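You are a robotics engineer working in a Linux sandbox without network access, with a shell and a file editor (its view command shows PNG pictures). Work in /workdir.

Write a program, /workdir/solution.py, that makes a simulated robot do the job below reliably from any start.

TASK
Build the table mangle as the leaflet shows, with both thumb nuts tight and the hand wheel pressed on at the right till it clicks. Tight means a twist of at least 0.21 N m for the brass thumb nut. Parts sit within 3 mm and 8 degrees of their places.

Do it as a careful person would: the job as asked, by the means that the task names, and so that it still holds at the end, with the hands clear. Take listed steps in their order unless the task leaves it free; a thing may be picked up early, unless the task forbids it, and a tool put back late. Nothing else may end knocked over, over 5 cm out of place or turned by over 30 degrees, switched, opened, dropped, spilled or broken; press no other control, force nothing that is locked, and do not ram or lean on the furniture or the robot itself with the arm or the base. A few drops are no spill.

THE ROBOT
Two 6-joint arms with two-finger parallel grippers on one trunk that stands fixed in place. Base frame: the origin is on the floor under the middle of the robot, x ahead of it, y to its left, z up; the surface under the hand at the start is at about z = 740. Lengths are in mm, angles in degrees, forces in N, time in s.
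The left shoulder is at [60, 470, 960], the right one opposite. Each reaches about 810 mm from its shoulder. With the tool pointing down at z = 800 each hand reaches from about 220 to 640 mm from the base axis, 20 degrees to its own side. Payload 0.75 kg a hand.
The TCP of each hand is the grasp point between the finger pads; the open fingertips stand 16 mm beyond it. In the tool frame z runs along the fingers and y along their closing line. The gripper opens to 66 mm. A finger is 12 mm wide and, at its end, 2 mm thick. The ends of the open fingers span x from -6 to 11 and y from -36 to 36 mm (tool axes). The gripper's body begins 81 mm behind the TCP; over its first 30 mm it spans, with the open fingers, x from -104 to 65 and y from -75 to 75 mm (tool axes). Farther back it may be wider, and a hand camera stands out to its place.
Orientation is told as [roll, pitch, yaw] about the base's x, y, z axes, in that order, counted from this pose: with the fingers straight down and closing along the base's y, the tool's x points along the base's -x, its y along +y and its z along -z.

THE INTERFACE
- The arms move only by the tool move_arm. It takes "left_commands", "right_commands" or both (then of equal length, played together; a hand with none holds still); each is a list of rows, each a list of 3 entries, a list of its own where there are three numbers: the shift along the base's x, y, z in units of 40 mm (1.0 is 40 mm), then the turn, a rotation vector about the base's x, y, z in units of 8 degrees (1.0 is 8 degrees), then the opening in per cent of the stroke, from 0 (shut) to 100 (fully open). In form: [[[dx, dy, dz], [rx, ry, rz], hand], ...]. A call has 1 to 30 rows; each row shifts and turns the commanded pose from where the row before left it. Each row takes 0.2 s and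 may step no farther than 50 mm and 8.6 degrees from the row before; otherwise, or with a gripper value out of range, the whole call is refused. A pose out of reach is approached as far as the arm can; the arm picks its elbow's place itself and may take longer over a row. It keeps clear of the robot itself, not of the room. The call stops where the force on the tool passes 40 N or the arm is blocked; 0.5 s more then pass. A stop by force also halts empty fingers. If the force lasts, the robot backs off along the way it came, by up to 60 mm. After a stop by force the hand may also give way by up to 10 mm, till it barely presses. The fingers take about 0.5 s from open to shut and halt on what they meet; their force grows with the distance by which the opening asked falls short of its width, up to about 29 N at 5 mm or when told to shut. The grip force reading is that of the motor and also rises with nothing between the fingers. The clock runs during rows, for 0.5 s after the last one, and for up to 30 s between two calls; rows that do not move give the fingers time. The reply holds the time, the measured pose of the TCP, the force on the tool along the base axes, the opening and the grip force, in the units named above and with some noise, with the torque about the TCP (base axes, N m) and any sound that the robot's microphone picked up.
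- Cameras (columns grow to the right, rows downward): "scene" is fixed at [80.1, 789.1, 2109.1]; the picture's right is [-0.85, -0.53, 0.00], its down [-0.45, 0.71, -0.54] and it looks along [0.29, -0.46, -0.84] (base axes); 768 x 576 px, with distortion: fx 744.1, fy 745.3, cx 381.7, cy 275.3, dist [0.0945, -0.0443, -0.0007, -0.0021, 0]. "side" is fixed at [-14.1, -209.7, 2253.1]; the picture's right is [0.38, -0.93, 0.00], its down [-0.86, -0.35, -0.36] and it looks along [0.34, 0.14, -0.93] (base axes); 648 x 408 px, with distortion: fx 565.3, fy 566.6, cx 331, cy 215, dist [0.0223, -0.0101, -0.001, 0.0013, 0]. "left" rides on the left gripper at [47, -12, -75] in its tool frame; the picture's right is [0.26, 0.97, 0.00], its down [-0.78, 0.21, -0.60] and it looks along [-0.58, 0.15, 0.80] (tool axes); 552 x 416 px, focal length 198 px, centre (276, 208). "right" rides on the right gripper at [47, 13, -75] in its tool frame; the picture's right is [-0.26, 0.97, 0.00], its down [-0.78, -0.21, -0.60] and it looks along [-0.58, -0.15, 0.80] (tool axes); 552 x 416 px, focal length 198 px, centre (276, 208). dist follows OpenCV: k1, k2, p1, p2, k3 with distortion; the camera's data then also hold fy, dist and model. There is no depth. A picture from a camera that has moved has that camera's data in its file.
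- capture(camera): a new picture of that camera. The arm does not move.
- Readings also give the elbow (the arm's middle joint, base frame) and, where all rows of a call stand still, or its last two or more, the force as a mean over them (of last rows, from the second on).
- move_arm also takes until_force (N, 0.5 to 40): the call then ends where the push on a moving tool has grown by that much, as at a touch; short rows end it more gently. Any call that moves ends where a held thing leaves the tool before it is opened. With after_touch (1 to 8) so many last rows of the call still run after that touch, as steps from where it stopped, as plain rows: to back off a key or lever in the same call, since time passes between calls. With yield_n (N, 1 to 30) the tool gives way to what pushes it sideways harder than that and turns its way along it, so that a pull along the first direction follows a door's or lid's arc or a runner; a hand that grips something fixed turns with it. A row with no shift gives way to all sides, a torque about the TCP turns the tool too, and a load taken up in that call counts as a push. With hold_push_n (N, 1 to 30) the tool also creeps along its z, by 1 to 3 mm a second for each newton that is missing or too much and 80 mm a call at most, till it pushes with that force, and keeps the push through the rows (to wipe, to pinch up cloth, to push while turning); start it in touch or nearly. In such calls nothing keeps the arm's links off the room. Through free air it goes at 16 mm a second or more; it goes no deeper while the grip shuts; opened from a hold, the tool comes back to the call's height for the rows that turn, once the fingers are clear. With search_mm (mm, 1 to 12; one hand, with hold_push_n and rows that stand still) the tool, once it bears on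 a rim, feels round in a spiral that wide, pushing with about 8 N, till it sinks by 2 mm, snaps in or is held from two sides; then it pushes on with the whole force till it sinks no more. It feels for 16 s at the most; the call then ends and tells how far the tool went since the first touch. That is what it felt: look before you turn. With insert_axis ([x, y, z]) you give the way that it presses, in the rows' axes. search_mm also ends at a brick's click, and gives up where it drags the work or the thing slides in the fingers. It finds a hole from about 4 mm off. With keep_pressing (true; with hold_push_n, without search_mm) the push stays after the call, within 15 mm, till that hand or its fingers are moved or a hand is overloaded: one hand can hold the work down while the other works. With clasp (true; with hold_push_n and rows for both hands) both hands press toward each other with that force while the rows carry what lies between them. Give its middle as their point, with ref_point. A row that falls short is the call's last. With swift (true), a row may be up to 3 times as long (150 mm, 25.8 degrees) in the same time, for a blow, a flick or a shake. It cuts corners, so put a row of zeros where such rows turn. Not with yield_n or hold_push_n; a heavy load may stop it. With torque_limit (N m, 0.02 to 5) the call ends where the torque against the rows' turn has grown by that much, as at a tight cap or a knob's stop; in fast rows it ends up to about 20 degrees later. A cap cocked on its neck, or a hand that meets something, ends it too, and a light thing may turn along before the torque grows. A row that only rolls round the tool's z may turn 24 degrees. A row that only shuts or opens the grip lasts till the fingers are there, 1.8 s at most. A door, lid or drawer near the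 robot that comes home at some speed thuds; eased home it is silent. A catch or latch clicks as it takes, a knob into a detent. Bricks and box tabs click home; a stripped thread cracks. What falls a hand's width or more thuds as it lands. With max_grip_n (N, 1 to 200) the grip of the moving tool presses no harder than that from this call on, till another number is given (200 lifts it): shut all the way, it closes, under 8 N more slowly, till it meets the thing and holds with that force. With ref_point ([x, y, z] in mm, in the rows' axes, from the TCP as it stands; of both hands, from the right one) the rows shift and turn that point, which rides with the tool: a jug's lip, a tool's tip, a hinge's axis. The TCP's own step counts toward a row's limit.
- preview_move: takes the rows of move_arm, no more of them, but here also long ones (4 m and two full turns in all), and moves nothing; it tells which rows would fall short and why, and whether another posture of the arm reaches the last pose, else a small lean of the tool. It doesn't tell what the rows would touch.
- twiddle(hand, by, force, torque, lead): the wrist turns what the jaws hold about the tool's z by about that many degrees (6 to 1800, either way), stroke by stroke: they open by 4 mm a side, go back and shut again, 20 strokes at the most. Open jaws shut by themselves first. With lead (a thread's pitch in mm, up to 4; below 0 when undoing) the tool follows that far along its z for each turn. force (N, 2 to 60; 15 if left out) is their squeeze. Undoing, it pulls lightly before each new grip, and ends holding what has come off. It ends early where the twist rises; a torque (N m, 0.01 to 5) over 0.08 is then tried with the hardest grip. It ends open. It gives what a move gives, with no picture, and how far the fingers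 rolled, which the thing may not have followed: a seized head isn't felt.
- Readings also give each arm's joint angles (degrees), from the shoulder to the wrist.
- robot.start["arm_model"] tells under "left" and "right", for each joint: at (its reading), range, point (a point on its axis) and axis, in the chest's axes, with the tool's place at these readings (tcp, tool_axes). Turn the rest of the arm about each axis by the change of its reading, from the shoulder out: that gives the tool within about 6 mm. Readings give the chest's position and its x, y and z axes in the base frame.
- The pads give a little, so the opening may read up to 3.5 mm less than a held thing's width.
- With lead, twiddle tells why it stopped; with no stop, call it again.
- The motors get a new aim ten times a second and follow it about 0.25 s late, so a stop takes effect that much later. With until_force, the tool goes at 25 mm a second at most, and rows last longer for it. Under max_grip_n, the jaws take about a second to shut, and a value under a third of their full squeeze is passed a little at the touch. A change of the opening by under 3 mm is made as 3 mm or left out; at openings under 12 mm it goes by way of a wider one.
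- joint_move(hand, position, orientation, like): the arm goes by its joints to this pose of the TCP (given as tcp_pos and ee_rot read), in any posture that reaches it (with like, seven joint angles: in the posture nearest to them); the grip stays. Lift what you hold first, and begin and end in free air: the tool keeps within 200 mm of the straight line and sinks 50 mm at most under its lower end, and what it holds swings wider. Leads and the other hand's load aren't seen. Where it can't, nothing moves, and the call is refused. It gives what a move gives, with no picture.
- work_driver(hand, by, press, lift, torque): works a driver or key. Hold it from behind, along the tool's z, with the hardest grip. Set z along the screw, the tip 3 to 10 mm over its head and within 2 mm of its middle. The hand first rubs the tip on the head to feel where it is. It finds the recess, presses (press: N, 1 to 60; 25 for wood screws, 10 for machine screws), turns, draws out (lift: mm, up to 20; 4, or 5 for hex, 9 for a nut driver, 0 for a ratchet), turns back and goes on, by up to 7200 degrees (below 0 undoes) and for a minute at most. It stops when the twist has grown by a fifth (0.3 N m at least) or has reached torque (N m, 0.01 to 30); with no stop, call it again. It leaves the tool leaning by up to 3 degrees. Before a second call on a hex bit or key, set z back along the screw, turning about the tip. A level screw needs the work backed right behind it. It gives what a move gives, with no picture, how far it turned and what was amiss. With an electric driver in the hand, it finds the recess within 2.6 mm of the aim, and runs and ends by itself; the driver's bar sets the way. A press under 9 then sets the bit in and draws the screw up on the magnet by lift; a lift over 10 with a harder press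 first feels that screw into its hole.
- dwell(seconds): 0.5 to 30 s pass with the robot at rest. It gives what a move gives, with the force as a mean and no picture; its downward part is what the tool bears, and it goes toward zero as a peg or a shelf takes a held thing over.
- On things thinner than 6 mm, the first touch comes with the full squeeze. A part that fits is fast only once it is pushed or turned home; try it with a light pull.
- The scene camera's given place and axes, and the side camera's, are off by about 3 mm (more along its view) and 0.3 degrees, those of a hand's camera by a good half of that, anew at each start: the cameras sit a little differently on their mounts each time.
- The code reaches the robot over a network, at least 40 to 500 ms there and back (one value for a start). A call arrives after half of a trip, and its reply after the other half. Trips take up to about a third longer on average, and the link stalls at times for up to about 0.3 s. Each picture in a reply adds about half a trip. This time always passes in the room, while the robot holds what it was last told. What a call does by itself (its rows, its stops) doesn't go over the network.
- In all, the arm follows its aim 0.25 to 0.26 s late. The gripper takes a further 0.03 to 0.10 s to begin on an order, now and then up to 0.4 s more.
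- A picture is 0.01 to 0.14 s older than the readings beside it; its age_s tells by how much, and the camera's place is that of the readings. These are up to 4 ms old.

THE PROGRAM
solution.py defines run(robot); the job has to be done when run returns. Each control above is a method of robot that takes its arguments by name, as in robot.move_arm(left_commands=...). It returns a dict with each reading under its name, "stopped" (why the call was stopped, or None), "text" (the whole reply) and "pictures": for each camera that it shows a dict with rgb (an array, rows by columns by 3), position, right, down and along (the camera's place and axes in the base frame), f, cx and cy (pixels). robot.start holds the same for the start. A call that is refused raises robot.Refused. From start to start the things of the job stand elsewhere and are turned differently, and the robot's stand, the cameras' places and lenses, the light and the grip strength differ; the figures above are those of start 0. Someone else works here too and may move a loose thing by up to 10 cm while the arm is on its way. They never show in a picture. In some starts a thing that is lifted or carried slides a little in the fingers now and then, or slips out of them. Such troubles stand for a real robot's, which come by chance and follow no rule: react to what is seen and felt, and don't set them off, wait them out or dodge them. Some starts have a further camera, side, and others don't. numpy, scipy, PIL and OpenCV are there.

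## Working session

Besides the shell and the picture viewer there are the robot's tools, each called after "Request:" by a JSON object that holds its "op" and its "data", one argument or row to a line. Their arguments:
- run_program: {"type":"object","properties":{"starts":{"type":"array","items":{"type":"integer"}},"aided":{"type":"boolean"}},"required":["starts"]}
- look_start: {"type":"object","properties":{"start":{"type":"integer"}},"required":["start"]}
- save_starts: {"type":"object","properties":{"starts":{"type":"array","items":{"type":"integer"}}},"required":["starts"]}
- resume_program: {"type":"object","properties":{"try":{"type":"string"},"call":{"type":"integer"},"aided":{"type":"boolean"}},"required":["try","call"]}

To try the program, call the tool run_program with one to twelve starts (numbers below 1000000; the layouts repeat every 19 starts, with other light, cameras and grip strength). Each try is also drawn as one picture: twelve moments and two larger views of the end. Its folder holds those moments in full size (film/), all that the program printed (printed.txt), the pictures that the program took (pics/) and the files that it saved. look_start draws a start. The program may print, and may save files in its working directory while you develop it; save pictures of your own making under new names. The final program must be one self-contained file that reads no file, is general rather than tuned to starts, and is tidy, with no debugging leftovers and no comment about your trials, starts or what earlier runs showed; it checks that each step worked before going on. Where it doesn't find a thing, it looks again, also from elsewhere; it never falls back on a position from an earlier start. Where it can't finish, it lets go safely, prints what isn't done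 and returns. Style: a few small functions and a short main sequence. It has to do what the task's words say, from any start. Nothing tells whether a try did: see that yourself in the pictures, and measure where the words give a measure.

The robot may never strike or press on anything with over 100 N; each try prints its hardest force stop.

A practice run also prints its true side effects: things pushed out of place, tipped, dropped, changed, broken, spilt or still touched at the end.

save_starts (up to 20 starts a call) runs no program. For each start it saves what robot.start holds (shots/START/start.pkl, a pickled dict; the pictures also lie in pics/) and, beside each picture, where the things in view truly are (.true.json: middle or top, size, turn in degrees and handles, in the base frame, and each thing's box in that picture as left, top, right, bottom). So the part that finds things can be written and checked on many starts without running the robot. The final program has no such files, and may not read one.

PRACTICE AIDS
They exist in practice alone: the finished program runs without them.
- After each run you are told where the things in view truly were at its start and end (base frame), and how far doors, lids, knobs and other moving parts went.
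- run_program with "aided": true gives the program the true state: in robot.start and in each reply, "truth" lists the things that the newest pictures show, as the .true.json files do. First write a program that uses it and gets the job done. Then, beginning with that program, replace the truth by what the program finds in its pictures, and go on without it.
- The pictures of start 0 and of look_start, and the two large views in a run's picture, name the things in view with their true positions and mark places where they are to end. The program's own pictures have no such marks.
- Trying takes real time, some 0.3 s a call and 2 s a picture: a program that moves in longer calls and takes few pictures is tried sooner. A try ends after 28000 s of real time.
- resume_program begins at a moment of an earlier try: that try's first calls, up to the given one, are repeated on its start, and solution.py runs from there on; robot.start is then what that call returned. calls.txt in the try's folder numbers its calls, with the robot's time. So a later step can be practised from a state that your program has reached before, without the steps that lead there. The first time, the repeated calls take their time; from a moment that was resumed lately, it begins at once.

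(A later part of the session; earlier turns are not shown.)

Request:
{"op": "run_program", "data": {
  "starts": [136,137,138,139,140,141,142,143,144,148,153,157]
}}

```text
start 136: the program ran to its end; ended at 2279 s after 1157 calls; force stops 0; side effects: none; picture: runs/066_start136/film.png
truly, at the start (base frame, mm): drip pan middle [434.0, -237.0, 752.0], turned -81.0 degrees; wooden bearing middle [436.0, 214.0, 753.0], turned -76.0 degrees; pressure block middle [388.0, 45.0, 754.0], turned -86.0 degrees; rubber buffer middle [417.0, -58.0, 752.0], turned -101.0 degrees; wooden bearing middle [430.0, 159.0, 753.0], turned -87.0 degrees; pressure block middle [367.0, -26.0, 754.0], turned -89.0 degrees; rubber buffer middle [513.0, -139.0, 752.0], turned -57.0 degrees; grey roller middle [672.0, 431.0, 768.0], turned -166.0 degrees; cream roller middle [586.0, 424.0, 768.0], turned 14.0 degrees; top bar middle [470.0, 459.0, 753.0], turned -90.0 degrees; feed board middle [377.0, 442.0, 746.0], turned -87.0 degrees; brass thumb nut middle [568.0, -140.0, 748.0], turned -110.0 degrees; brass thumb nut middle [509.0, -253.0, 748.0], turned -90.0 degrees; hand wheel middle [595.0, -234.0, 757.0], turned -81.0 degrees
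truly, at the end (base frame, mm): drip pan middle [589.0, 100.0, 764.0], turned -90.0 degrees; wooden bearing middle [590.0, 196.0, 803.0], turned -90.0 degrees; pressure block middle [590.0, 194.0, 876.0], turned -90.0 degrees; rubber buffer middle [591.0, 194.0, 894.0], turned -23.0 degrees; wooden bearing middle [590.0, 5.0, 803.0], turned -89.0 degrees; pressure block middle [590.0, 5.0, 876.0], turned -90.0 degrees; rubber buffer middle [591.0, 5.0, 894.0], turned -113.0 degrees; grey roller middle [590.0, 87.0, 810.0], turned 1.0 degrees; cream roller middle [590.0, 101.0, 850.0], turned 0.0 degrees; top bar middle [591.0, 99.0, 920.0], turned -90.0 degrees; feed board middle [537.0, 99.0, 814.0], turned 90.0 degrees; brass thumb nut middle [570.0, 195.0, 924.0], turned -46.0 degrees; brass thumb nut middle [609.0, 5.0, 924.0], turned -128.0 degrees; hand wheel middle [591.0, -39.0, 810.0], turned -179.0 degrees

start 137: the program ran to its end; ended at 2068 s after 1125 calls; force stops 0; side effects: none; picture: runs/066_start137/film.png
truly, at the start (base frame, mm): drip pan middle [398.0, -208.0, 752.0], turned -68.0 degrees; wooden bearing middle [470.0, 173.0, 753.0], turned -77.0 degrees; pressure block middle [450.0, 71.0, 754.0], turned -95.0 degrees; rubber buffer middle [392.0, -90.0, 752.0], turned -101.0 degrees; wooden bearing middle [369.0, 100.0, 753.0], turned -67.0 degrees; pressure block middle [474.0, -30.0, 754.0], turned -93.0 degrees; rubber buffer middle [362.0, 10.0, 752.0], turned -76.0 degrees; grey roller middle [727.0, 426.0, 768.0], turned 174.0 degrees; cream roller middle [644.0, 449.0, 768.0], turned -6.0 degrees; top bar middle [476.0, 366.0, 753.0], turned -86.0 degrees; feed board middle [374.0, 428.0, 746.0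], turned -93.0 degrees; brass thumb nut middle [602.0, -138.0, 748.0], turned -111.0 degrees; brass thumb nut middle [496.0, -183.0, 748.0], turned -74.0 degrees; hand wheel middle [631.0, -303.0, 757.0], turned -63.0 degrees
truly, at the end (base frame, mm): drip pan middle [590.0, 100.0, 764.0], turned -90.0 degrees; wooden bearing middle [590.0, 196.0, 803.0], turned -90.0 degrees; pressure block middle [590.0, 195.0, 876.0], turned -90.0 degrees; rubber buffer middle [592.0, 6.0, 894.0], turned -70.0 degrees; wooden bearing middle [590.0, 5.0, 803.0], turned -89.0 degrees; pressure block middle [590.0, 5.0, 876.0], turned -90.0 degrees; rubber buffer middle [592.0, 196.0, 894.0], turned 22.0 degrees; grey roller middle [590.0, 87.0, 810.0], turned 0.0 degrees; cream roller middle [590.0, 101.0, 850.0], turned 0.0 degrees; top bar middle [590.0, 99.0, 920.0], turned -90.0 degrees; feed board middle [537.0, 99.0, 814.0], turned 90.0 degrees; brass thumb nut middle [570.0, 195.0, 924.0], turned -53.0 degrees; brass thumb nut middle [609.0, 5.0, 924.0], turned -122.0 degrees; hand wheel middle [591.0, -39.0, 810.0], turned -180.0 degrees

start 138: the program ran to its end; ended at 2866 s after 1817 calls; force stops 0; side effects: none; picture: runs/066_start138/film.png
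truly, at the start (base frame, mm): drip pan middle [433.0, -281.0, 752.0], turned -87.0 degrees; wooden bearing middle [531.0, 242.0, 753.0], turned -123.0 degrees; pressure block middle [485.0, 90.0, 754.0], turned -110.0 degrees; rubber buffer middle [511.0, 14.0, 752.0], turned -110.0 degrees; wooden bearing middle [469.0, 179.0, 753.0], turned -59.0 degrees; pressure block middle [433.0, -43.0, 754.0], turned -124.0 degrees; rubber buffer middle [425.0, 28.0, 752.0], turned -103.0 degrees; grey roller middle [706.0, 375.0, 768.0], turned -172.0 degrees; cream roller middle [620.0, 378.0, 768.0], turned 8.0 degrees; top bar middle [526.0, 425.0, 753.0], turned -85.0 degrees; feed board middle [420.0, 422.0, 746.0], turned -92.0 degrees; brass thumb nut middle [555.0, -201.0, 748.0], turned -106.0 degrees; brass thumb nut middle [588.0, -280.0, 748.0], turned -86.0 degrees; hand wheel middle [665.0, -178.0, 757.0], turned -66.0 degrees
truly, at the end (base frame, mm): drip pan middle [639.0, 103.0, 764.0], turned -90.0 degrees; wooden bearing middle [640.0, 195.0, 803.0], turned -90.0 degrees; pressure block middle [640.0, 195.0, 876.0], turned -90.0 degrees; rubber buffer middle [640.0, 5.0, 894.0], turned -61.0 degrees; wooden bearing middle [640.0, 5.0, 803.0], turned -90.0 degrees; pressure block middle [640.0, 5.0, 876.0], turned -90.0 degrees; rubber buffer middle [641.0, 195.0, 894.0], turned -99.0 degrees; grey roller middle [640.0, 87.0, 810.0], turned 0.0 degrees; cream roller middle [641.0, 101.0, 850.0], turned 0.0 degrees; top bar middle [640.0, 100.0, 920.0], turned -89.0 degrees; feed board middle [588.0, 99.0, 814.0], turned 90.0 degrees; brass thumb nut middle [620.0, 195.0, 924.0], turned 154.0 degrees; brass thumb nut middle [659.0, 5.0, 924.0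], turned -38.0 degrees; hand wheel middle [641.0, -40.0, 810.0], turned -180.0 degrees

start 139: the program ran to its end; ended at 2262 s after 1331 calls; force stops 0; side effects: none; picture: runs/066_start139/film.png
truly, at the start (base frame, mm): drip pan middle [436.0, -271.0, 752.0], turned -80.0 degrees; wooden bearing middle [406.0, 271.0, 753.0], turned -59.0 degrees; pressure block middle [461.0, 168.0, 754.0], turned -83.0 degrees; rubber buffer middle [506.0, -192.0, 752.0], turned -88.0 degrees; wooden bearing middle [389.0, 177.0, 753.0], turned -110.0 degrees; pressure block middle [381.0, 58.0, 754.0], turned -102.0 degrees; rubber buffer middle [475.0, -32.0, 752.0], turned -126.0 degrees; grey roller middle [775.0, 299.0, 768.0], turned -152.0 degrees; cream roller middle [694.0, 271.0, 768.0], turned 28.0 degrees; top bar middle [524.0, 339.0, 753.0], turned -117.0 degrees; feed board middle [372.0, 459.0, 746.0], turned -93.0 degrees; brass thumb nut middle [596.0, -118.0, 748.0], turned -79.0 degrees; brass thumb nut middle [426.0, -145.0, 748.0], turned -70.0 degrees; hand wheel middle [598.0, -295.0, 757.0], turned -108.0 degrees
truly, at the end (base frame, mm): drip pan middle [590.0, 100.0, 764.0], turned 90.0 degrees; wooden bearing middle [590.0, 196.0, 803.0], turned -90.0 degrees; pressure block middle [590.0, 195.0, 876.0], turned -90.0 degrees; rubber buffer middle [590.0, 5.0, 894.0], turned -153.0 degrees; wooden bearing middle [590.0, 6.0, 803.0], turned -90.0 degrees; pressure block middle [590.0, 5.0, 876.0], turned 90.0 degrees; rubber buffer middle [589.0, 194.0, 893.0], turned -89.0 degrees; grey roller middle [589.0, 86.0, 810.0], turned 0.0 degrees; cream roller middle [591.0, 101.0, 850.0], turned 0.0 degrees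; top bar middle [591.0, 101.0, 920.0], turned 90.0 degrees; feed board middle [538.0, 100.0, 814.0], turned -90.0 degrees; brass thumb nut middle [571.0, 195.0, 924.0], turned 12.0 degrees; brass thumb nut middle [610.0, 5.0, 924.0], turned -59.0 degrees; hand wheel middle [598.0, -295.0, 757.0], turned -108.0 degrees; roller rest middle [690.0, 319.0, 748.0], turned -63.0 degrees

start 140: the program ran to its end; ended at 2413 s after 1283 calls; force stops 0; side effects: none; picture: runs/066_start140/film.png
truly, at the start (base frame, mm): drip pan middle [434.0, -296.0, 752.0], turned -84.0 degrees; wooden bearing middle [392.0, 286.0, 753.0], turned -94.0 degrees; pressure block middle [454.0, 86.0, 754.0], turned -107.0 degrees; rubber buffer middle [368.0, -106.0, 752.0], turned -67.0 degrees; wooden bearing middle [412.0, 210.0, 753.0], turned -108.0 degrees; pressure block middle [444.0, -14.0, 754.0], turned -116.0 degrees; rubber buffer middle [429.0, -107.0, 752.0], turned -113.0 degrees; grey roller middle [782.0, 300.0, 768.0], turned 159.0 degrees; cream roller middle [708.0, 343.0, 768.0], turned -21.0 degrees; top bar middle [540.0, 311.0, 753.0], turned -122.0 degrees; feed board middle [393.0, 459.0, 746.0], turned -85.0 degrees; brass thumb nut middle [532.0, -160.0, 748.0], turned -64.0 degrees; brass thumb nut middle [606.0, -300.0, 748.0], turned -74.0 degrees; hand wheel middle [633.0, -205.0, 757.0], turned -66.0 degrees
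truly, at the end (base frame, mm): drip pan middle [589.0, 101.0, 764.0], turned -90.0 degrees; wooden bearing middle [590.0, 196.0, 803.0], turned -90.0 degrees; pressure block middle [590.0, 195.0, 876.0], turned -90.0 degrees; rubber buffer middle [591.0, 195.0, 893.0], turned 0.0 degrees; wooden bearing middle [590.0, 5.0, 803.0], turned -90.0 degrees; pressure block middle [590.0, 5.0, 876.0], turned -90.0 degrees; rubber buffer middle [591.0, 5.0, 893.0], turned 164.0 degrees; grey roller middle [591.0, 87.0, 810.0], turned 0.0 degrees; cream roller middle [589.0, 101.0, 850.0], turned 0.0 degrees; top bar middle [589.0, 100.0, 920.0], turned -90.0 degrees; feed board middle [538.0, 99.0, 814.0], turned 90.0 degrees; brass thumb nut middle [570.0, 195.0, 924.0], turned -42.0 degrees; brass thumb nut middle [609.0, 5.0, 924.0], turned -97.0 degrees; hand wheel middle [591.0, -39.0, 810.0], turned -180.0 degrees

start 141: the program ran to its end; ended at 1848 s after 1131 calls; force stops 0; side effects: none; picture: runs/066_start141/film.png
truly, at the start (base frame, mm): drip pan middle [433.0, -221.0, 752.0], turned -102.0 degrees; wooden bearing middle [464.0, 304.0, 753.0], turned -99.0 degrees; pressure block middle [474.0, 86.0, 754.0], turned -73.0 degrees; rubber buffer middle [360.0, -33.0, 752.0], turned -60.0 degrees; wooden bearing middle [410.0, 84.0, 753.0], turned -70.0 degrees; pressure block middle [448.0, -4.0, 754.0], turned -101.0 degrees; rubber buffer middle [549.0, -61.0, 752.0], turned -103.0 degrees; grey roller middle [672.0, 455.0, 768.0], turned -163.0 degrees; cream roller middle [587.0, 444.0, 768.0], turned 17.0 degrees; top bar middle [481.0, 458.0, 753.0], turned -94.0 degrees; feed board middle [389.0, 467.0, 746.0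], turned -88.0 degrees; brass thumb nut middle [606.0, -125.0, 748.0], turned -55.0 degrees; brass thumb nut middle [510.0, -163.0, 748.0], turned -86.0 degrees; hand wheel middle [620.0, -290.0, 757.0], turned -113.0 degrees
truly, at the end (base frame, mm): drip pan middle [591.0, 100.0, 764.0], turned 90.0 degrees; wooden bearing middle [590.0, 196.0, 803.0], turned -90.0 degrees; pressure block middle [590.0, 195.0, 876.0], turned -90.0 degrees; rubber buffer middle [590.0, 196.0, 893.0], turned 30.0 degrees; wooden bearing middle [590.0, 5.0, 803.0], turned -90.0 degrees; pressure block middle [590.0, 5.0, 876.0], turned -90.0 degrees; rubber buffer middle [591.0, 6.0, 893.0], turned -107.0 degrees; grey roller middle [591.0, 87.0, 810.0], turned 0.0 degrees; cream roller middle [590.0, 101.0, 850.0], turned 0.0 degrees; top bar middle [590.0, 101.0, 920.0], turned 90.0 degrees; feed board middle [538.0, 99.0, 814.0], turned -90.0 degrees; brass thumb nut middle [571.0, 195.0, 924.0], turned 52.0 degrees; brass thumb nut middle [610.0, 5.0, 924.0], turned -86.0 degrees; hand wheel middle [591.0, -39.0, 810.0], turned -180.0 degrees

start 142: the program ran to its end; ended at 1967 s after 1178 calls; force stops 0; side effects: none; picture: runs/066_start142/film.png
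truly, at the start (base frame, mm): drip pan middle [406.0, -242.0, 752.0], turned -71.0 degrees; wooden bearing middle [403.0, 238.0, 753.0], turned -113.0 degrees; pressure block middle [461.0, 62.0, 754.0], turned -89.0 degrees; rubber buffer middle [457.0, -19.0, 752.0], turned -68.0 degrees; wooden bearing middle [431.0, 159.0, 753.0], turned -75.0 degrees; pressure block middle [517.0, -56.0, 754.0], turned -103.0 degrees; rubber buffer middle [411.0, 12.0, 752.0], turned -67.0 degrees; grey roller middle [680.0, 407.0, 768.0], turned -161.0 degrees; cream roller middle [595.0, 393.0, 768.0], turned 19.0 degrees; top bar middle [473.0, 403.0, 753.0], turned -93.0 degrees; feed board middle [375.0, 394.0, 746.0], turned -94.0 degrees; brass thumb nut middle [532.0, -196.0, 748.0], turned -61.0 degrees; brass thumb nut middle [573.0, -267.0, 748.0], turned -119.0 degrees; hand wheel middle [673.0, -282.0, 757.0], turned -102.0 degrees
truly, at the end (base frame, mm): drip pan middle [589.0, 101.0, 764.0], turned 91.0 degrees; wooden bearing middle [590.0, 196.0, 803.0], turned -90.0 degrees; pressure block middle [590.0, 195.0, 876.0], turned -90.0 degrees; rubber buffer middle [590.0, 6.0, 893.0], turned -151.0 degrees; wooden bearing middle [590.0, 6.0, 803.0], turned -90.0 degrees; pressure block middle [590.0, 5.0, 876.0], turned 90.0 degrees; rubber buffer middle [590.0, 196.0, 893.0], turned 19.0 degrees; grey roller middle [591.0, 87.0, 810.0], turned 0.0 degrees; cream roller middle [589.0, 101.0, 850.0], turned 0.0 degrees; top bar middle [591.0, 100.0, 920.0], turned -90.0 degrees; feed board middle [539.0, 99.0, 814.0], turned -90.0 degrees; brass thumb nut middle [570.0, 195.0, 924.0], turned -6.0 degrees; brass thumb nut middle [609.0, 5.0, 924.0],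 turned -117.0 degrees; hand wheel middle [591.0, -39.0, 810.0], turned -180.0 degrees

start 143: the program ran to its end; ended at 1757 s after 1121 calls; force stops 0; side effects: none; picture: runs/066_start143/film.png
truly, at the start (base frame, mm): drip pan middle [423.0, -290.0, 752.0], turned -78.0 degrees; wooden bearing middle [384.0, 225.0, 753.0], turned -99.0 degrees; pressure block middle [470.0, 19.0, 754.0], turned -100.0 degrees; rubber buffer middle [521.0, -55.0, 752.0], turned -118.0 degrees; wooden bearing middle [456.0, 261.0, 753.0], turned -63.0 degrees; pressure block middle [389.0, 3.0, 754.0], turned -102.0 degrees; rubber buffer middle [456.0, -120.0, 752.0], turned -74.0 degrees; grey roller middle [649.0, 373.0, 768.0], turned 177.0 degrees; cream roller middle [565.0, 391.0, 768.0], turned -3.0 degrees; top bar middle [472.0, 424.0, 753.0], turned -95.0 degrees; feed board middle [378.0, 383.0, 746.0], turned -91.0 degrees; brass thumb nut middle [428.0, -169.0, 748.0], turned -87.0 degrees; brass thumb nut middle [507.0, -146.0, 748.0], turned -82.0 degrees; hand wheel middle [610.0, -235.0, 757.0], turned -126.0 degrees
truly, at the end (base frame, mm): drip pan middle [587.0, 102.0, 767.0], turned -88.0 degrees; wooden bearing middle [590.0, 5.0, 803.0], turned -90.0 degrees; pressure block middle [590.0, 195.0, 876.0], turned -90.0 degrees; rubber buffer middle [591.0, 195.0, 894.0], turned -88.0 degrees; wooden bearing middle [590.0, 196.0, 803.0], turned -90.0 degrees; pressure block middle [590.0, 5.0, 876.0], turned 90.0 degrees; rubber buffer middle [590.0, 5.0, 894.0], turned -138.0 degrees; grey roller middle [591.0, 87.0, 810.0], turned 0.0 degrees; cream roller middle [590.0, 101.0, 850.0], turned 0.0 degrees;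 top bar middle [590.0, 100.0, 920.0], turned 90.0 degrees; feed board middle [539.0, 99.0, 814.0], turned 90.0 degrees; brass thumb nut middle [609.0, 5.0, 924.0], turned -138.0 degrees; brass thumb nut middle [570.0, 195.0, 924.0], turned -13.0 degrees; hand wheel middle [591.0, -39.0, 810.0], turned -180.0 degrees

start 144: the program ran to its end; ended at 2612 s after 1398 calls; force stops 0; side effects: none; picture: runs/066_start144/film.png
truly, at the start (base frame, mm): drip pan middle [436.0, -240.0, 752.0], turned -79.0 degrees; wooden bearing middle [451.0, 207.0, 753.0], turned -89.0 degrees; pressure block middle [460.0, 93.0, 754.0], turned -53.0 degrees; rubber buffer middle [358.0, -106.0, 752.0], turned -119.0 degrees; wooden bearing middle [394.0, 177.0, 753.0], turned -124.0 degrees; pressure block middle [376.0, 95.0, 754.0], turned -86.0 degrees; rubber buffer middle [502.0, -94.0, 752.0], turned -78.0 degrees; grey roller middle [698.0, 359.0, 768.0], turned 159.0 degrees; cream roller middle [624.0, 402.0, 768.0], turned -21.0 degrees; top bar middle [478.0, 461.0, 753.0], turned -81.0 degrees; feed board middle [373.0, 460.0, 746.0], turned -96.0 degrees; brass thumb nut middle [544.0, -177.0, 748.0], turned -118.0 degrees; brass thumb nut middle [633.0, -308.0, 748.0], turned -99.0 degrees; hand wheel middle [637.0, -211.0, 757.0], turned -83.0 degrees
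truly, at the end (base frame, mm): drip pan middle [589.0, 100.0, 764.0], turned -90.0 degrees; wooden bearing middle [590.0, 195.0, 803.0], turned -90.0 degrees; pressure block middle [590.0, 5.0, 876.0], turned -90.0 degrees; rubber buffer middle [589.0, 6.0, 894.0], turned -29.0 degrees; wooden bearing middle [590.0, 4.0, 803.0], turned -90.0 degrees; pressure block middle [590.0, 195.0, 876.0], turned -90.0 degrees; rubber buffer middle [590.0, 196.0, 894.0], turned -34.0 degrees; grey roller middle [589.0, 85.0, 810.0], turned 0.0 degrees; cream roller middle [591.0, 99.0, 850.0], turned 0.0 degrees; top bar middle [591.0, 101.0, 920.0], turned -90.0 degrees; feed board middle [362.0, -36.0, 746.0], turned -27.0 degrees; brass thumb nut middle [570.0, 195.0, 924.0], turned -28.0 degrees; brass thumb nut middle [609.0, 5.0, 924.0], turned -67.0 degrees; hand wheel middle [637.0, -211.0, 757.0], turned -83.0 degrees; roller rest middle [654.0, 389.0, 748.0], turned -111.0 degrees

start 148: the program ran to its end; ended at 2227 s after 1383 calls; force stops 0; side effects: none; picture: runs/066_start148/film.png
truly, at the start (base frame, mm): drip pan middle [441.0, -281.0, 752.0], turned -91.0 degrees; wooden bearing middle [436.0, 258.0, 753.0], turned -52.0 degrees; pressure block middle [427.0, 69.0, 754.0], turned -103.0 degrees; rubber buffer middle [459.0, -102.0, 752.0], turned -95.0 degrees; wooden bearing middle [525.0, 191.0, 753.0], turned -79.0 degrees; pressure block middle [521.0, 107.0, 754.0], turned -63.0 degrees; rubber buffer middle [412.0, -63.0, 752.0], turned -97.0 degrees; grey roller middle [740.0, 360.0, 768.0], turned 150.0 degrees; cream roller middle [673.0, 414.0, 768.0], turned -30.0 degrees; top bar middle [535.0, 432.0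, 753.0], turned -94.0 degrees; feed board middle [425.0, 422.0, 746.0], turned -86.0 degrees; brass thumb nut middle [574.0, -213.0, 748.0], turned -80.0 degrees; brass thumb nut middle [509.0, -148.0, 748.0], turned -73.0 degrees; hand wheel middle [700.0, -268.0, 757.0], turned -126.0 degrees
truly, at the end (base frame, mm): drip pan middle [639.0, 101.0, 764.0], turned -90.0 degrees; wooden bearing middle [640.0, 196.0, 803.0], turned -90.0 degrees; pressure block middle [640.0, 5.0, 876.0], turned -90.0 degrees; rubber buffer middle [641.0, 6.0, 893.0], turned -136.0 degrees; wooden bearing middle [640.0, 5.0, 803.0], turned -90.0 degrees; pressure block middle [640.0, 195.0, 876.0], turned -90.0 degrees; rubber buffer middle [640.0, 196.0, 893.0], turned -28.0 degrees; grey roller middle [640.0, 87.0, 810.0], turned 0.0 degrees; cream roller middle [639.0, 101.0, 850.0], turned 0.0 degrees; top bar middle [639.0, 101.0, 920.0], turned -90.0 degrees; feed board middle [589.0, 99.0, 814.0], turned -90.0 degrees; brass thumb nut middle [659.0, 5.0, 924.0], turned 33.0 degrees; brass thumb nut middle [620.0, 195.0, 924.0], turned -103.0 degrees; hand wheel middle [640.0, -39.0, 810.0], turned -180.0 degrees

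start 153: the program ran to its end; ended at 1944 s after 1120 calls; force stops 0; side effects: none; picture: runs/066_start153/film.png
truly, at the start (base frame, mm): drip pan middle [412.0, -161.0, 752.0], turned -107.0 degrees; wooden bearing middle [413.0, 309.0, 753.0], turned -79.0 degrees; pressure block middle [469.0, 88.0, 754.0], turned -125.0 degrees; rubber buffer middle [412.0, 21.0, 752.0], turned -70.0 degrees; wooden bearing middle [423.0, 239.0, 753.0], turned -70.0 degrees; pressure block middle [463.0, 170.0, 754.0], turned -108.0 degrees; rubber buffer middle [471.0, -40.0, 752.0], turned -72.0 degrees; grey roller middle [694.0, 465.0, 768.0], turned -152.0 degrees; cream roller middle [612.0, 438.0, 768.0], turned 28.0 degrees; top bar middle [491.0, 451.0, 753.0], turned -91.0 degrees; feed board middle [385.0, 477.0, 746.0], turned -81.0 degrees; brass thumb nut middle [562.0, -89.0, 748.0], turned -70.0 degrees; brass thumb nut middle [502.0, -142.0, 748.0], turned -125.0 degrees; hand wheel middle [596.0, -208.0, 757.0], turned -103.0 degrees
truly, at the end (base frame, mm): drip pan middle [590.0, 149.0, 764.0], turned -90.0 degrees; pressure block middle [590.0, 55.0, 876.0], turned -90.0 degrees; rubber buffer middle [590.0, 245.0, 894.0], turned 17.0 degrees; wooden bearing middle [590.0, 55.0, 803.0], turned -90.0 degrees; pressure block middle [590.0, 245.0, 876.0], turned -90.0 degrees; rubber buffer middle [590.0, 55.0, 894.0], turned -38.0 degrees; grey roller middle [590.0, 137.0, 810.0], turned 0.0 degrees; cream roller middle [590.0, 151.0, 850.0], turned 0.0 degrees; top bar middle [590.0, 151.0, 920.0], turned -90.0 degrees; feed board middle [537.0, 149.0, 814.0], turned -90.0 degrees; brass thumb nut middle [570.0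, 245.0, 924.0], turned -93.0 degrees; brass thumb nut middle [609.0, 55.0, 924.0], turned 180.0 degrees; hand wheel middle [591.0, 11.0, 810.0], turned -180.0 degrees

start 157: the program ran to its end; ended at 2360 s after 1565 calls; force stops 0; side effects: none; picture: runs/066_start157/film.png
truly, at the start (base frame, mm): drip pan middle [433.0, -281.0, 752.0], turned -87.0 degrees; wooden bearing middle [531.0, 242.0, 753.0], turned -123.0 degrees; pressure block middle [485.0, 90.0, 754.0], turned -110.0 degrees; rubber buffer middle [511.0, 14.0, 752.0], turned -110.0 degrees; wooden bearing middle [469.0, 179.0, 753.0], turned -59.0 degrees; pressure block middle [433.0, -43.0, 754.0], turned -124.0 degrees; rubber buffer middle [425.0, 28.0, 752.0], turned -103.0 degrees; grey roller middle [706.0, 375.0, 768.0], turned -172.0 degrees; cream roller middle [620.0, 378.0, 768.0], turned 8.0 degrees; top bar middle [526.0, 425.0, 753.0], turned -85.0 degrees; feed board middle [420.0, 422.0, 746.0], turned -92.0 degrees; brass thumb nut middle [555.0, -201.0, 748.0], turned -106.0 degrees; brass thumb nut middle [588.0, -280.0, 748.0], turned -86.0 degrees; hand wheel middle [665.0, -178.0, 757.0], turned -66.0 degrees
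truly, at the end (base frame, mm): drip pan middle [640.0, 101.0, 764.0], turned -90.0 degrees; wooden bearing middle [640.0, 195.0, 803.0], turned -90.0 degrees; pressure block middle [640.0, 195.0, 876.0], turned -90.0 degrees; rubber buffer middle [641.0, 5.0, 893.0], turned -52.0 degrees; wooden bearing middle [640.0, 5.0, 803.0], turned -90.0 degrees; pressure block middle [640.0, 5.0, 876.0], turned -90.0 degrees; rubber buffer middle [641.0, 195.0, 894.0], turned -23.0 degrees; grey roller middle [640.0, 87.0, 810.0], turned 0.0 degrees; cream roller middle [640.0, 101.0, 850.0], turned 0.0 degrees; top bar middle [640.0, 100.0, 920.0], turned -90.0 degrees; feed board middle [587.0, 99.0, 814.0], turned -90.0 degrees; brass thumb nut middle [620.0, 195.0, 924.0], turned -77.0 degrees; brass thumb nut middle [659.0, 5.0, 924.0], turned -68.0 degrees; hand wheel middle [640.0, -40.0, 810.0], turned 180.0 degrees
```

```bash
cd /workdir; python w/sum.py 066 | grep -v '^ *$' | sed -E 's/@[0-9]+//g' | grep -v '!cpu' | grep -v 'arm was stopped' | sed -E 's/stopped[^:]*: the held thing left the tool/LEFT/' | cut -c1-330 | uniq | head -100
```

```text
066_start136 L3 | 0 T P lt17^ s57 | 1 T lt48^ s67 | 2 T lt48^ s57 | 3 T lt60^ s65 | 4 T lt40^ s67 | 5 T lt48v s69 s48 | 6 T lt30^ s66 | 7 T rt54v s73 | 8 T lt30^ s62 | 9 T lt42v s60 | 10 T rt54v s78 s61 tw=0.42 | 11 T L T lt30^ s63 s53 tw=0.39 | 12 T P rt90v* s81 | 13 T rt75v <1141 snap> s61 push=28.5 ALL DONE 
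066_start137 L4 | 0 T P lt19^ s67 | 1 T lt48v s78 | 2 T lt54v s75 | 3 S T lt56^ s77 | 4 T lt38^ s78 | 5 T lt54v s72 | 6 T lt30^ s73 | 7 T lt48^ s74 | 8 T lt30^ s80 | 9 T lt42v s70 | 10 T 
   !the thumb nut was not where it had been
   T rt54v s69 s65 tw=0.28 | 11 T L T lt30^ s66 s73 tw=0.39 | 12 T P rt90^ s83 | 13 T rt75v <1109 snap> s68 push=31.5 ALL DONE 
066_start138 L5 | 0 T P lt31^ s57 | 1 T L T lt72^ s59 | 2 T lt54v********* 
   !the bearing does not go in
   lt58v T lt48^* s53 | 3 S T lt61^ s69 | 4 T lt40^ s61 s57 | 5 T L T lt72^ s71 s56 | 6 T lt24^ s49 | 7 T lt54v s63 | 8 T lt30^ s62 | 9 T lt55v s67 | 10 T L T lt54v s68 s60 tw=0.33 | 11 T L T lt30^ s64 s67 tw=0.29 | 12 T P rt86^****** s75 | 13 T rt68^ <1808 snap> s52 push=25.5 ALL DONE 
066_start139 L6 | 0 T 
   !the drip pan was not where it had been
   T L T lt14v s61 | 1 T lt54v* s79 | 2 T lt48^ s69 | 3 T lt24^ S T 
   !the grey roller was not where it had been
   T lt69^ s73 | 4 S T lt40^ s77 | 5 T L T lt54v s67 | 6 T lt30^ s69 | 7 T rt54v s74 | 8 T lt30^ s71 | 9 T lt48v s65 | 10 T rt54v s68 s60 tw=0.39 | 11 T L T lt30^ s73 s74 s57 tw=0.31 | 12 T P rt84v <1080 LEFT> 
   !the feed board slipped out of the fingers
   !no way to bring the feed board to its place
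   FAILED the feed board is not in its place 
066_start140 L7 | 0 T P lt18^ s64 | 1 T lt54v s65 | 2 T lt54v* s71 | 3 T lt24^ S T lt56^ <408 stopped in row 10 (left hand): the arm was blocked> 
   lt0^ T lt57^ s64 | 4 S T lt36^ s67 | 5 T lt54v s70 | 6 T lt30^ s71 | 7 T rt54v s70 | 8 T lt30^ s68 | 9 T lt42v s60 | 10 T rt54v* s71 s63 tw=0.4 | 11 T L T lt30^ s69 s70 tw=0.36 | 12 T P rt90^* s82 | 13 T rt75^ <1269 snap> s55 push=27.0 ALL DONE 
066_start141 L8 | 0 T L T lt15v s69 | 1 T lt54v s78 | 2 T lt48^ s69 | 3 T lt56^ s84 | 4 T lt39^ s82 | 5 T lt48v s74 | 6 T lt30^ s64 | 7 T rt54v s77 | 8 T lt30^ s81 | 9 T lt42v s74 | 10 T rt54v*** s70 s62 tw=0.39 | 11 T L T lt30^ s77 s79 s67 tw=0.28 | 12 T P rt87v s79 | 13 T rt75v <1116 snap> s60 push=25.5 ALL DONE 
066_start142 L9 | 0 T L T lt34^ s70 | 1 T lt48^* s63 | 2 T lt48v s81 | 3 T lt61^ s81 | 4 T lt40^ s88 | 5 T L T lt54v 
   !the pressure block has shifted in the fingers
   lt54v T lt54v s80 | 6 T lt30^ s68 | 7 T rt54v s77 | 8 T lt30^ s79 | 9 T lt42v s79 | 10 T rt54v s72 s61 tw=0.37 | 11 T L T lt30^ s72 s76 tw=0.44 | 12 T P rt90^ s76 | 13 T rt75v <1166 snap> s58 push=27.0 ALL DONE 
066_start143 L10 | 0 T P lt29^ s75 | 1 T lt54v s72 | 2 T lt54v s57 | 3 T lt60^* s62 | 4 T lt40^ s68 | 5 T L T lt54v s69 | 6 T lt30^ s62 | 7 T rt54v s71 | 8 T lt43^ s71 | 9 T 
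   !the top bar was not where it had been
   T lt48v s65 | 10 T rt54v s76 s66 tw=0.33 | 11 T L T lt30^ s64 s69 tw=0.37 | 12 T P rt87^ s85 | 13 T rt75v <1109 snap> s63 push=28.5 ALL DONE 
066_start144 L11 | 0 T P lt16^* s61 | 1 T lt54v s80 | 2 T lt48^ s62 | 3 S T lt56^ s71 | 4 T lt39^ s78 | 5 T lt54v s75 | 6 T lt24^ s56 | 7 T lt55v s69 | 8 T lt42^ s77 | 9 T lt42v s75 | 10 T rt54v s68 s60 tw=0.4 | 11 T L T lt30^ s65 s69 tw=0.32 | 12 T P <1000 LEFT> 
   !the feed board slipped out of the fingers
   T 
   !the feed board was not where it had been
   !the feed board was not found
   T 
   !the feed board was not where it had been
   !the feed board was not found
   FAILED the feed board is not in its place 
066_start148 L15 | 0 T P <118 LEFT> 
   !the drip pan slipped out of the fingers
   T P lt30^ s57 | 1 T L T lt72^ s52 | 2 T lt48^ s59 | 3 T lt25^ S T lt64v s76 | 4 S T lt40^ s71 | 5 T L T lt72^* s72 | 6 T lt30^ s60 | 7 T rt54v s73 | 8 T lt28^ s64 | 9 T lt55v s64 | 10 T L T L T lt54v s68 s60 tw=0.28 | 11 T L T lt30^ s64 s62 tw=0.36 | 12 T P rt85^ s79 | 13 T rt70v <1276 LEFT> 
   !the hand wheel slipped out of the fingers
   T rt70v <1370 snap> s61 push=36.0 ALL DONE 
066_start153 L1 | 0 T L T lt34^ s65 | 1 T lt48^ s63 | 2 T lt54v s76 | 3 T lt36^ s85 | 4 T lt36^ s76 | 5 T lt54v s72 | 6 T lt24^ s57 | 7 T lt42^ s69 | 8 T lt30^ s73 | 9 T lt25^ s77 | 10 T rt54v*** s73 s64 tw=0.37 | 11 T L T lt30^ s80 s77 s60 tw=0.32 | 12 T P rt85v s82 | 13 T rt75v <1108 snap> s67 push=28.5 ALL DONE 
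066_start157 L5 | 0 T P lt31^ s64 | 1 T L T lt66^ s53 | 2 T lt54v s68 | 3 S T lt61^ s79 | 4 T lt40^* s78 | 5 T L T lt72^ s68 | 6 T lt24^ s53 | 7 T lt54v s72 | 8 T lt30^ s76 | 9 T lt55v s67 | 10 T L T lt54v*** s67 s72 tw=0.34 | 11 T L T lt30^ s72 s70 tw=0.43 | 12 T P rt84^** s84 | 13 T rt68^ <1555 snap> s60 push=30.0 ALL DONE 
```

```bash
cd /workdir && ls && ls runs | tail -15 && wc -l src/*.py && ls runs/066_start139 | head -50
```

```text
__pycache__
dev0.py
pics
runs
shots
solution.py
src
start0
w
063_start135
064_start129
065_start129
066_start136
066_start137
066_start138
066_start139
066_start140
066_start141
066_start142
066_start143
066_start144
066_start148
066_start153
066_start157
    76 src/a_geo.py
    71 src/b_kin.py
   121 src/c_shape.py
    64 src/d_models.py
   296 src/e_vision.py
   175 src/f_arm.py
   128 src/g_parts.py
   249 src/h_cell.py
   202 src/i_plan.py
   161 src/j_find.py
   421 src/k_hand.py
    98 src/l_fasten.py
    63 src/l_rest.py
    53 src/m_job.py
  2178 total
calls.txt
film
film.png
fits.pkl
log_00.pkl
log_01.pkl
log_02.pkl
log_03.pkl
pics
printed.txt
sheet_0.jpg
sheet_1.jpg
sheet_10.jpg
sheet_11.jpg
sheet_12.jpg
sheet_12b.jpg
sheet_2.jpg
sheet_3.jpg
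sheet_4.jpg
sheet_5.jpg
sheet_6.jpg
sheet_7.jpg
sheet_8.jpg
sheet_9.jpg
snap_0.pkl
snap_1.pkl
snap_10.pkl
snap_11.pkl
snap_112.pkl
snap_12.pkl
snap_2.pkl
snap_3.pkl
snap_4.pkl
snap_5.pkl
snap_6.pkl
snap_7.pkl
snap_8.pkl
snap_9.pkl
solution.py
```

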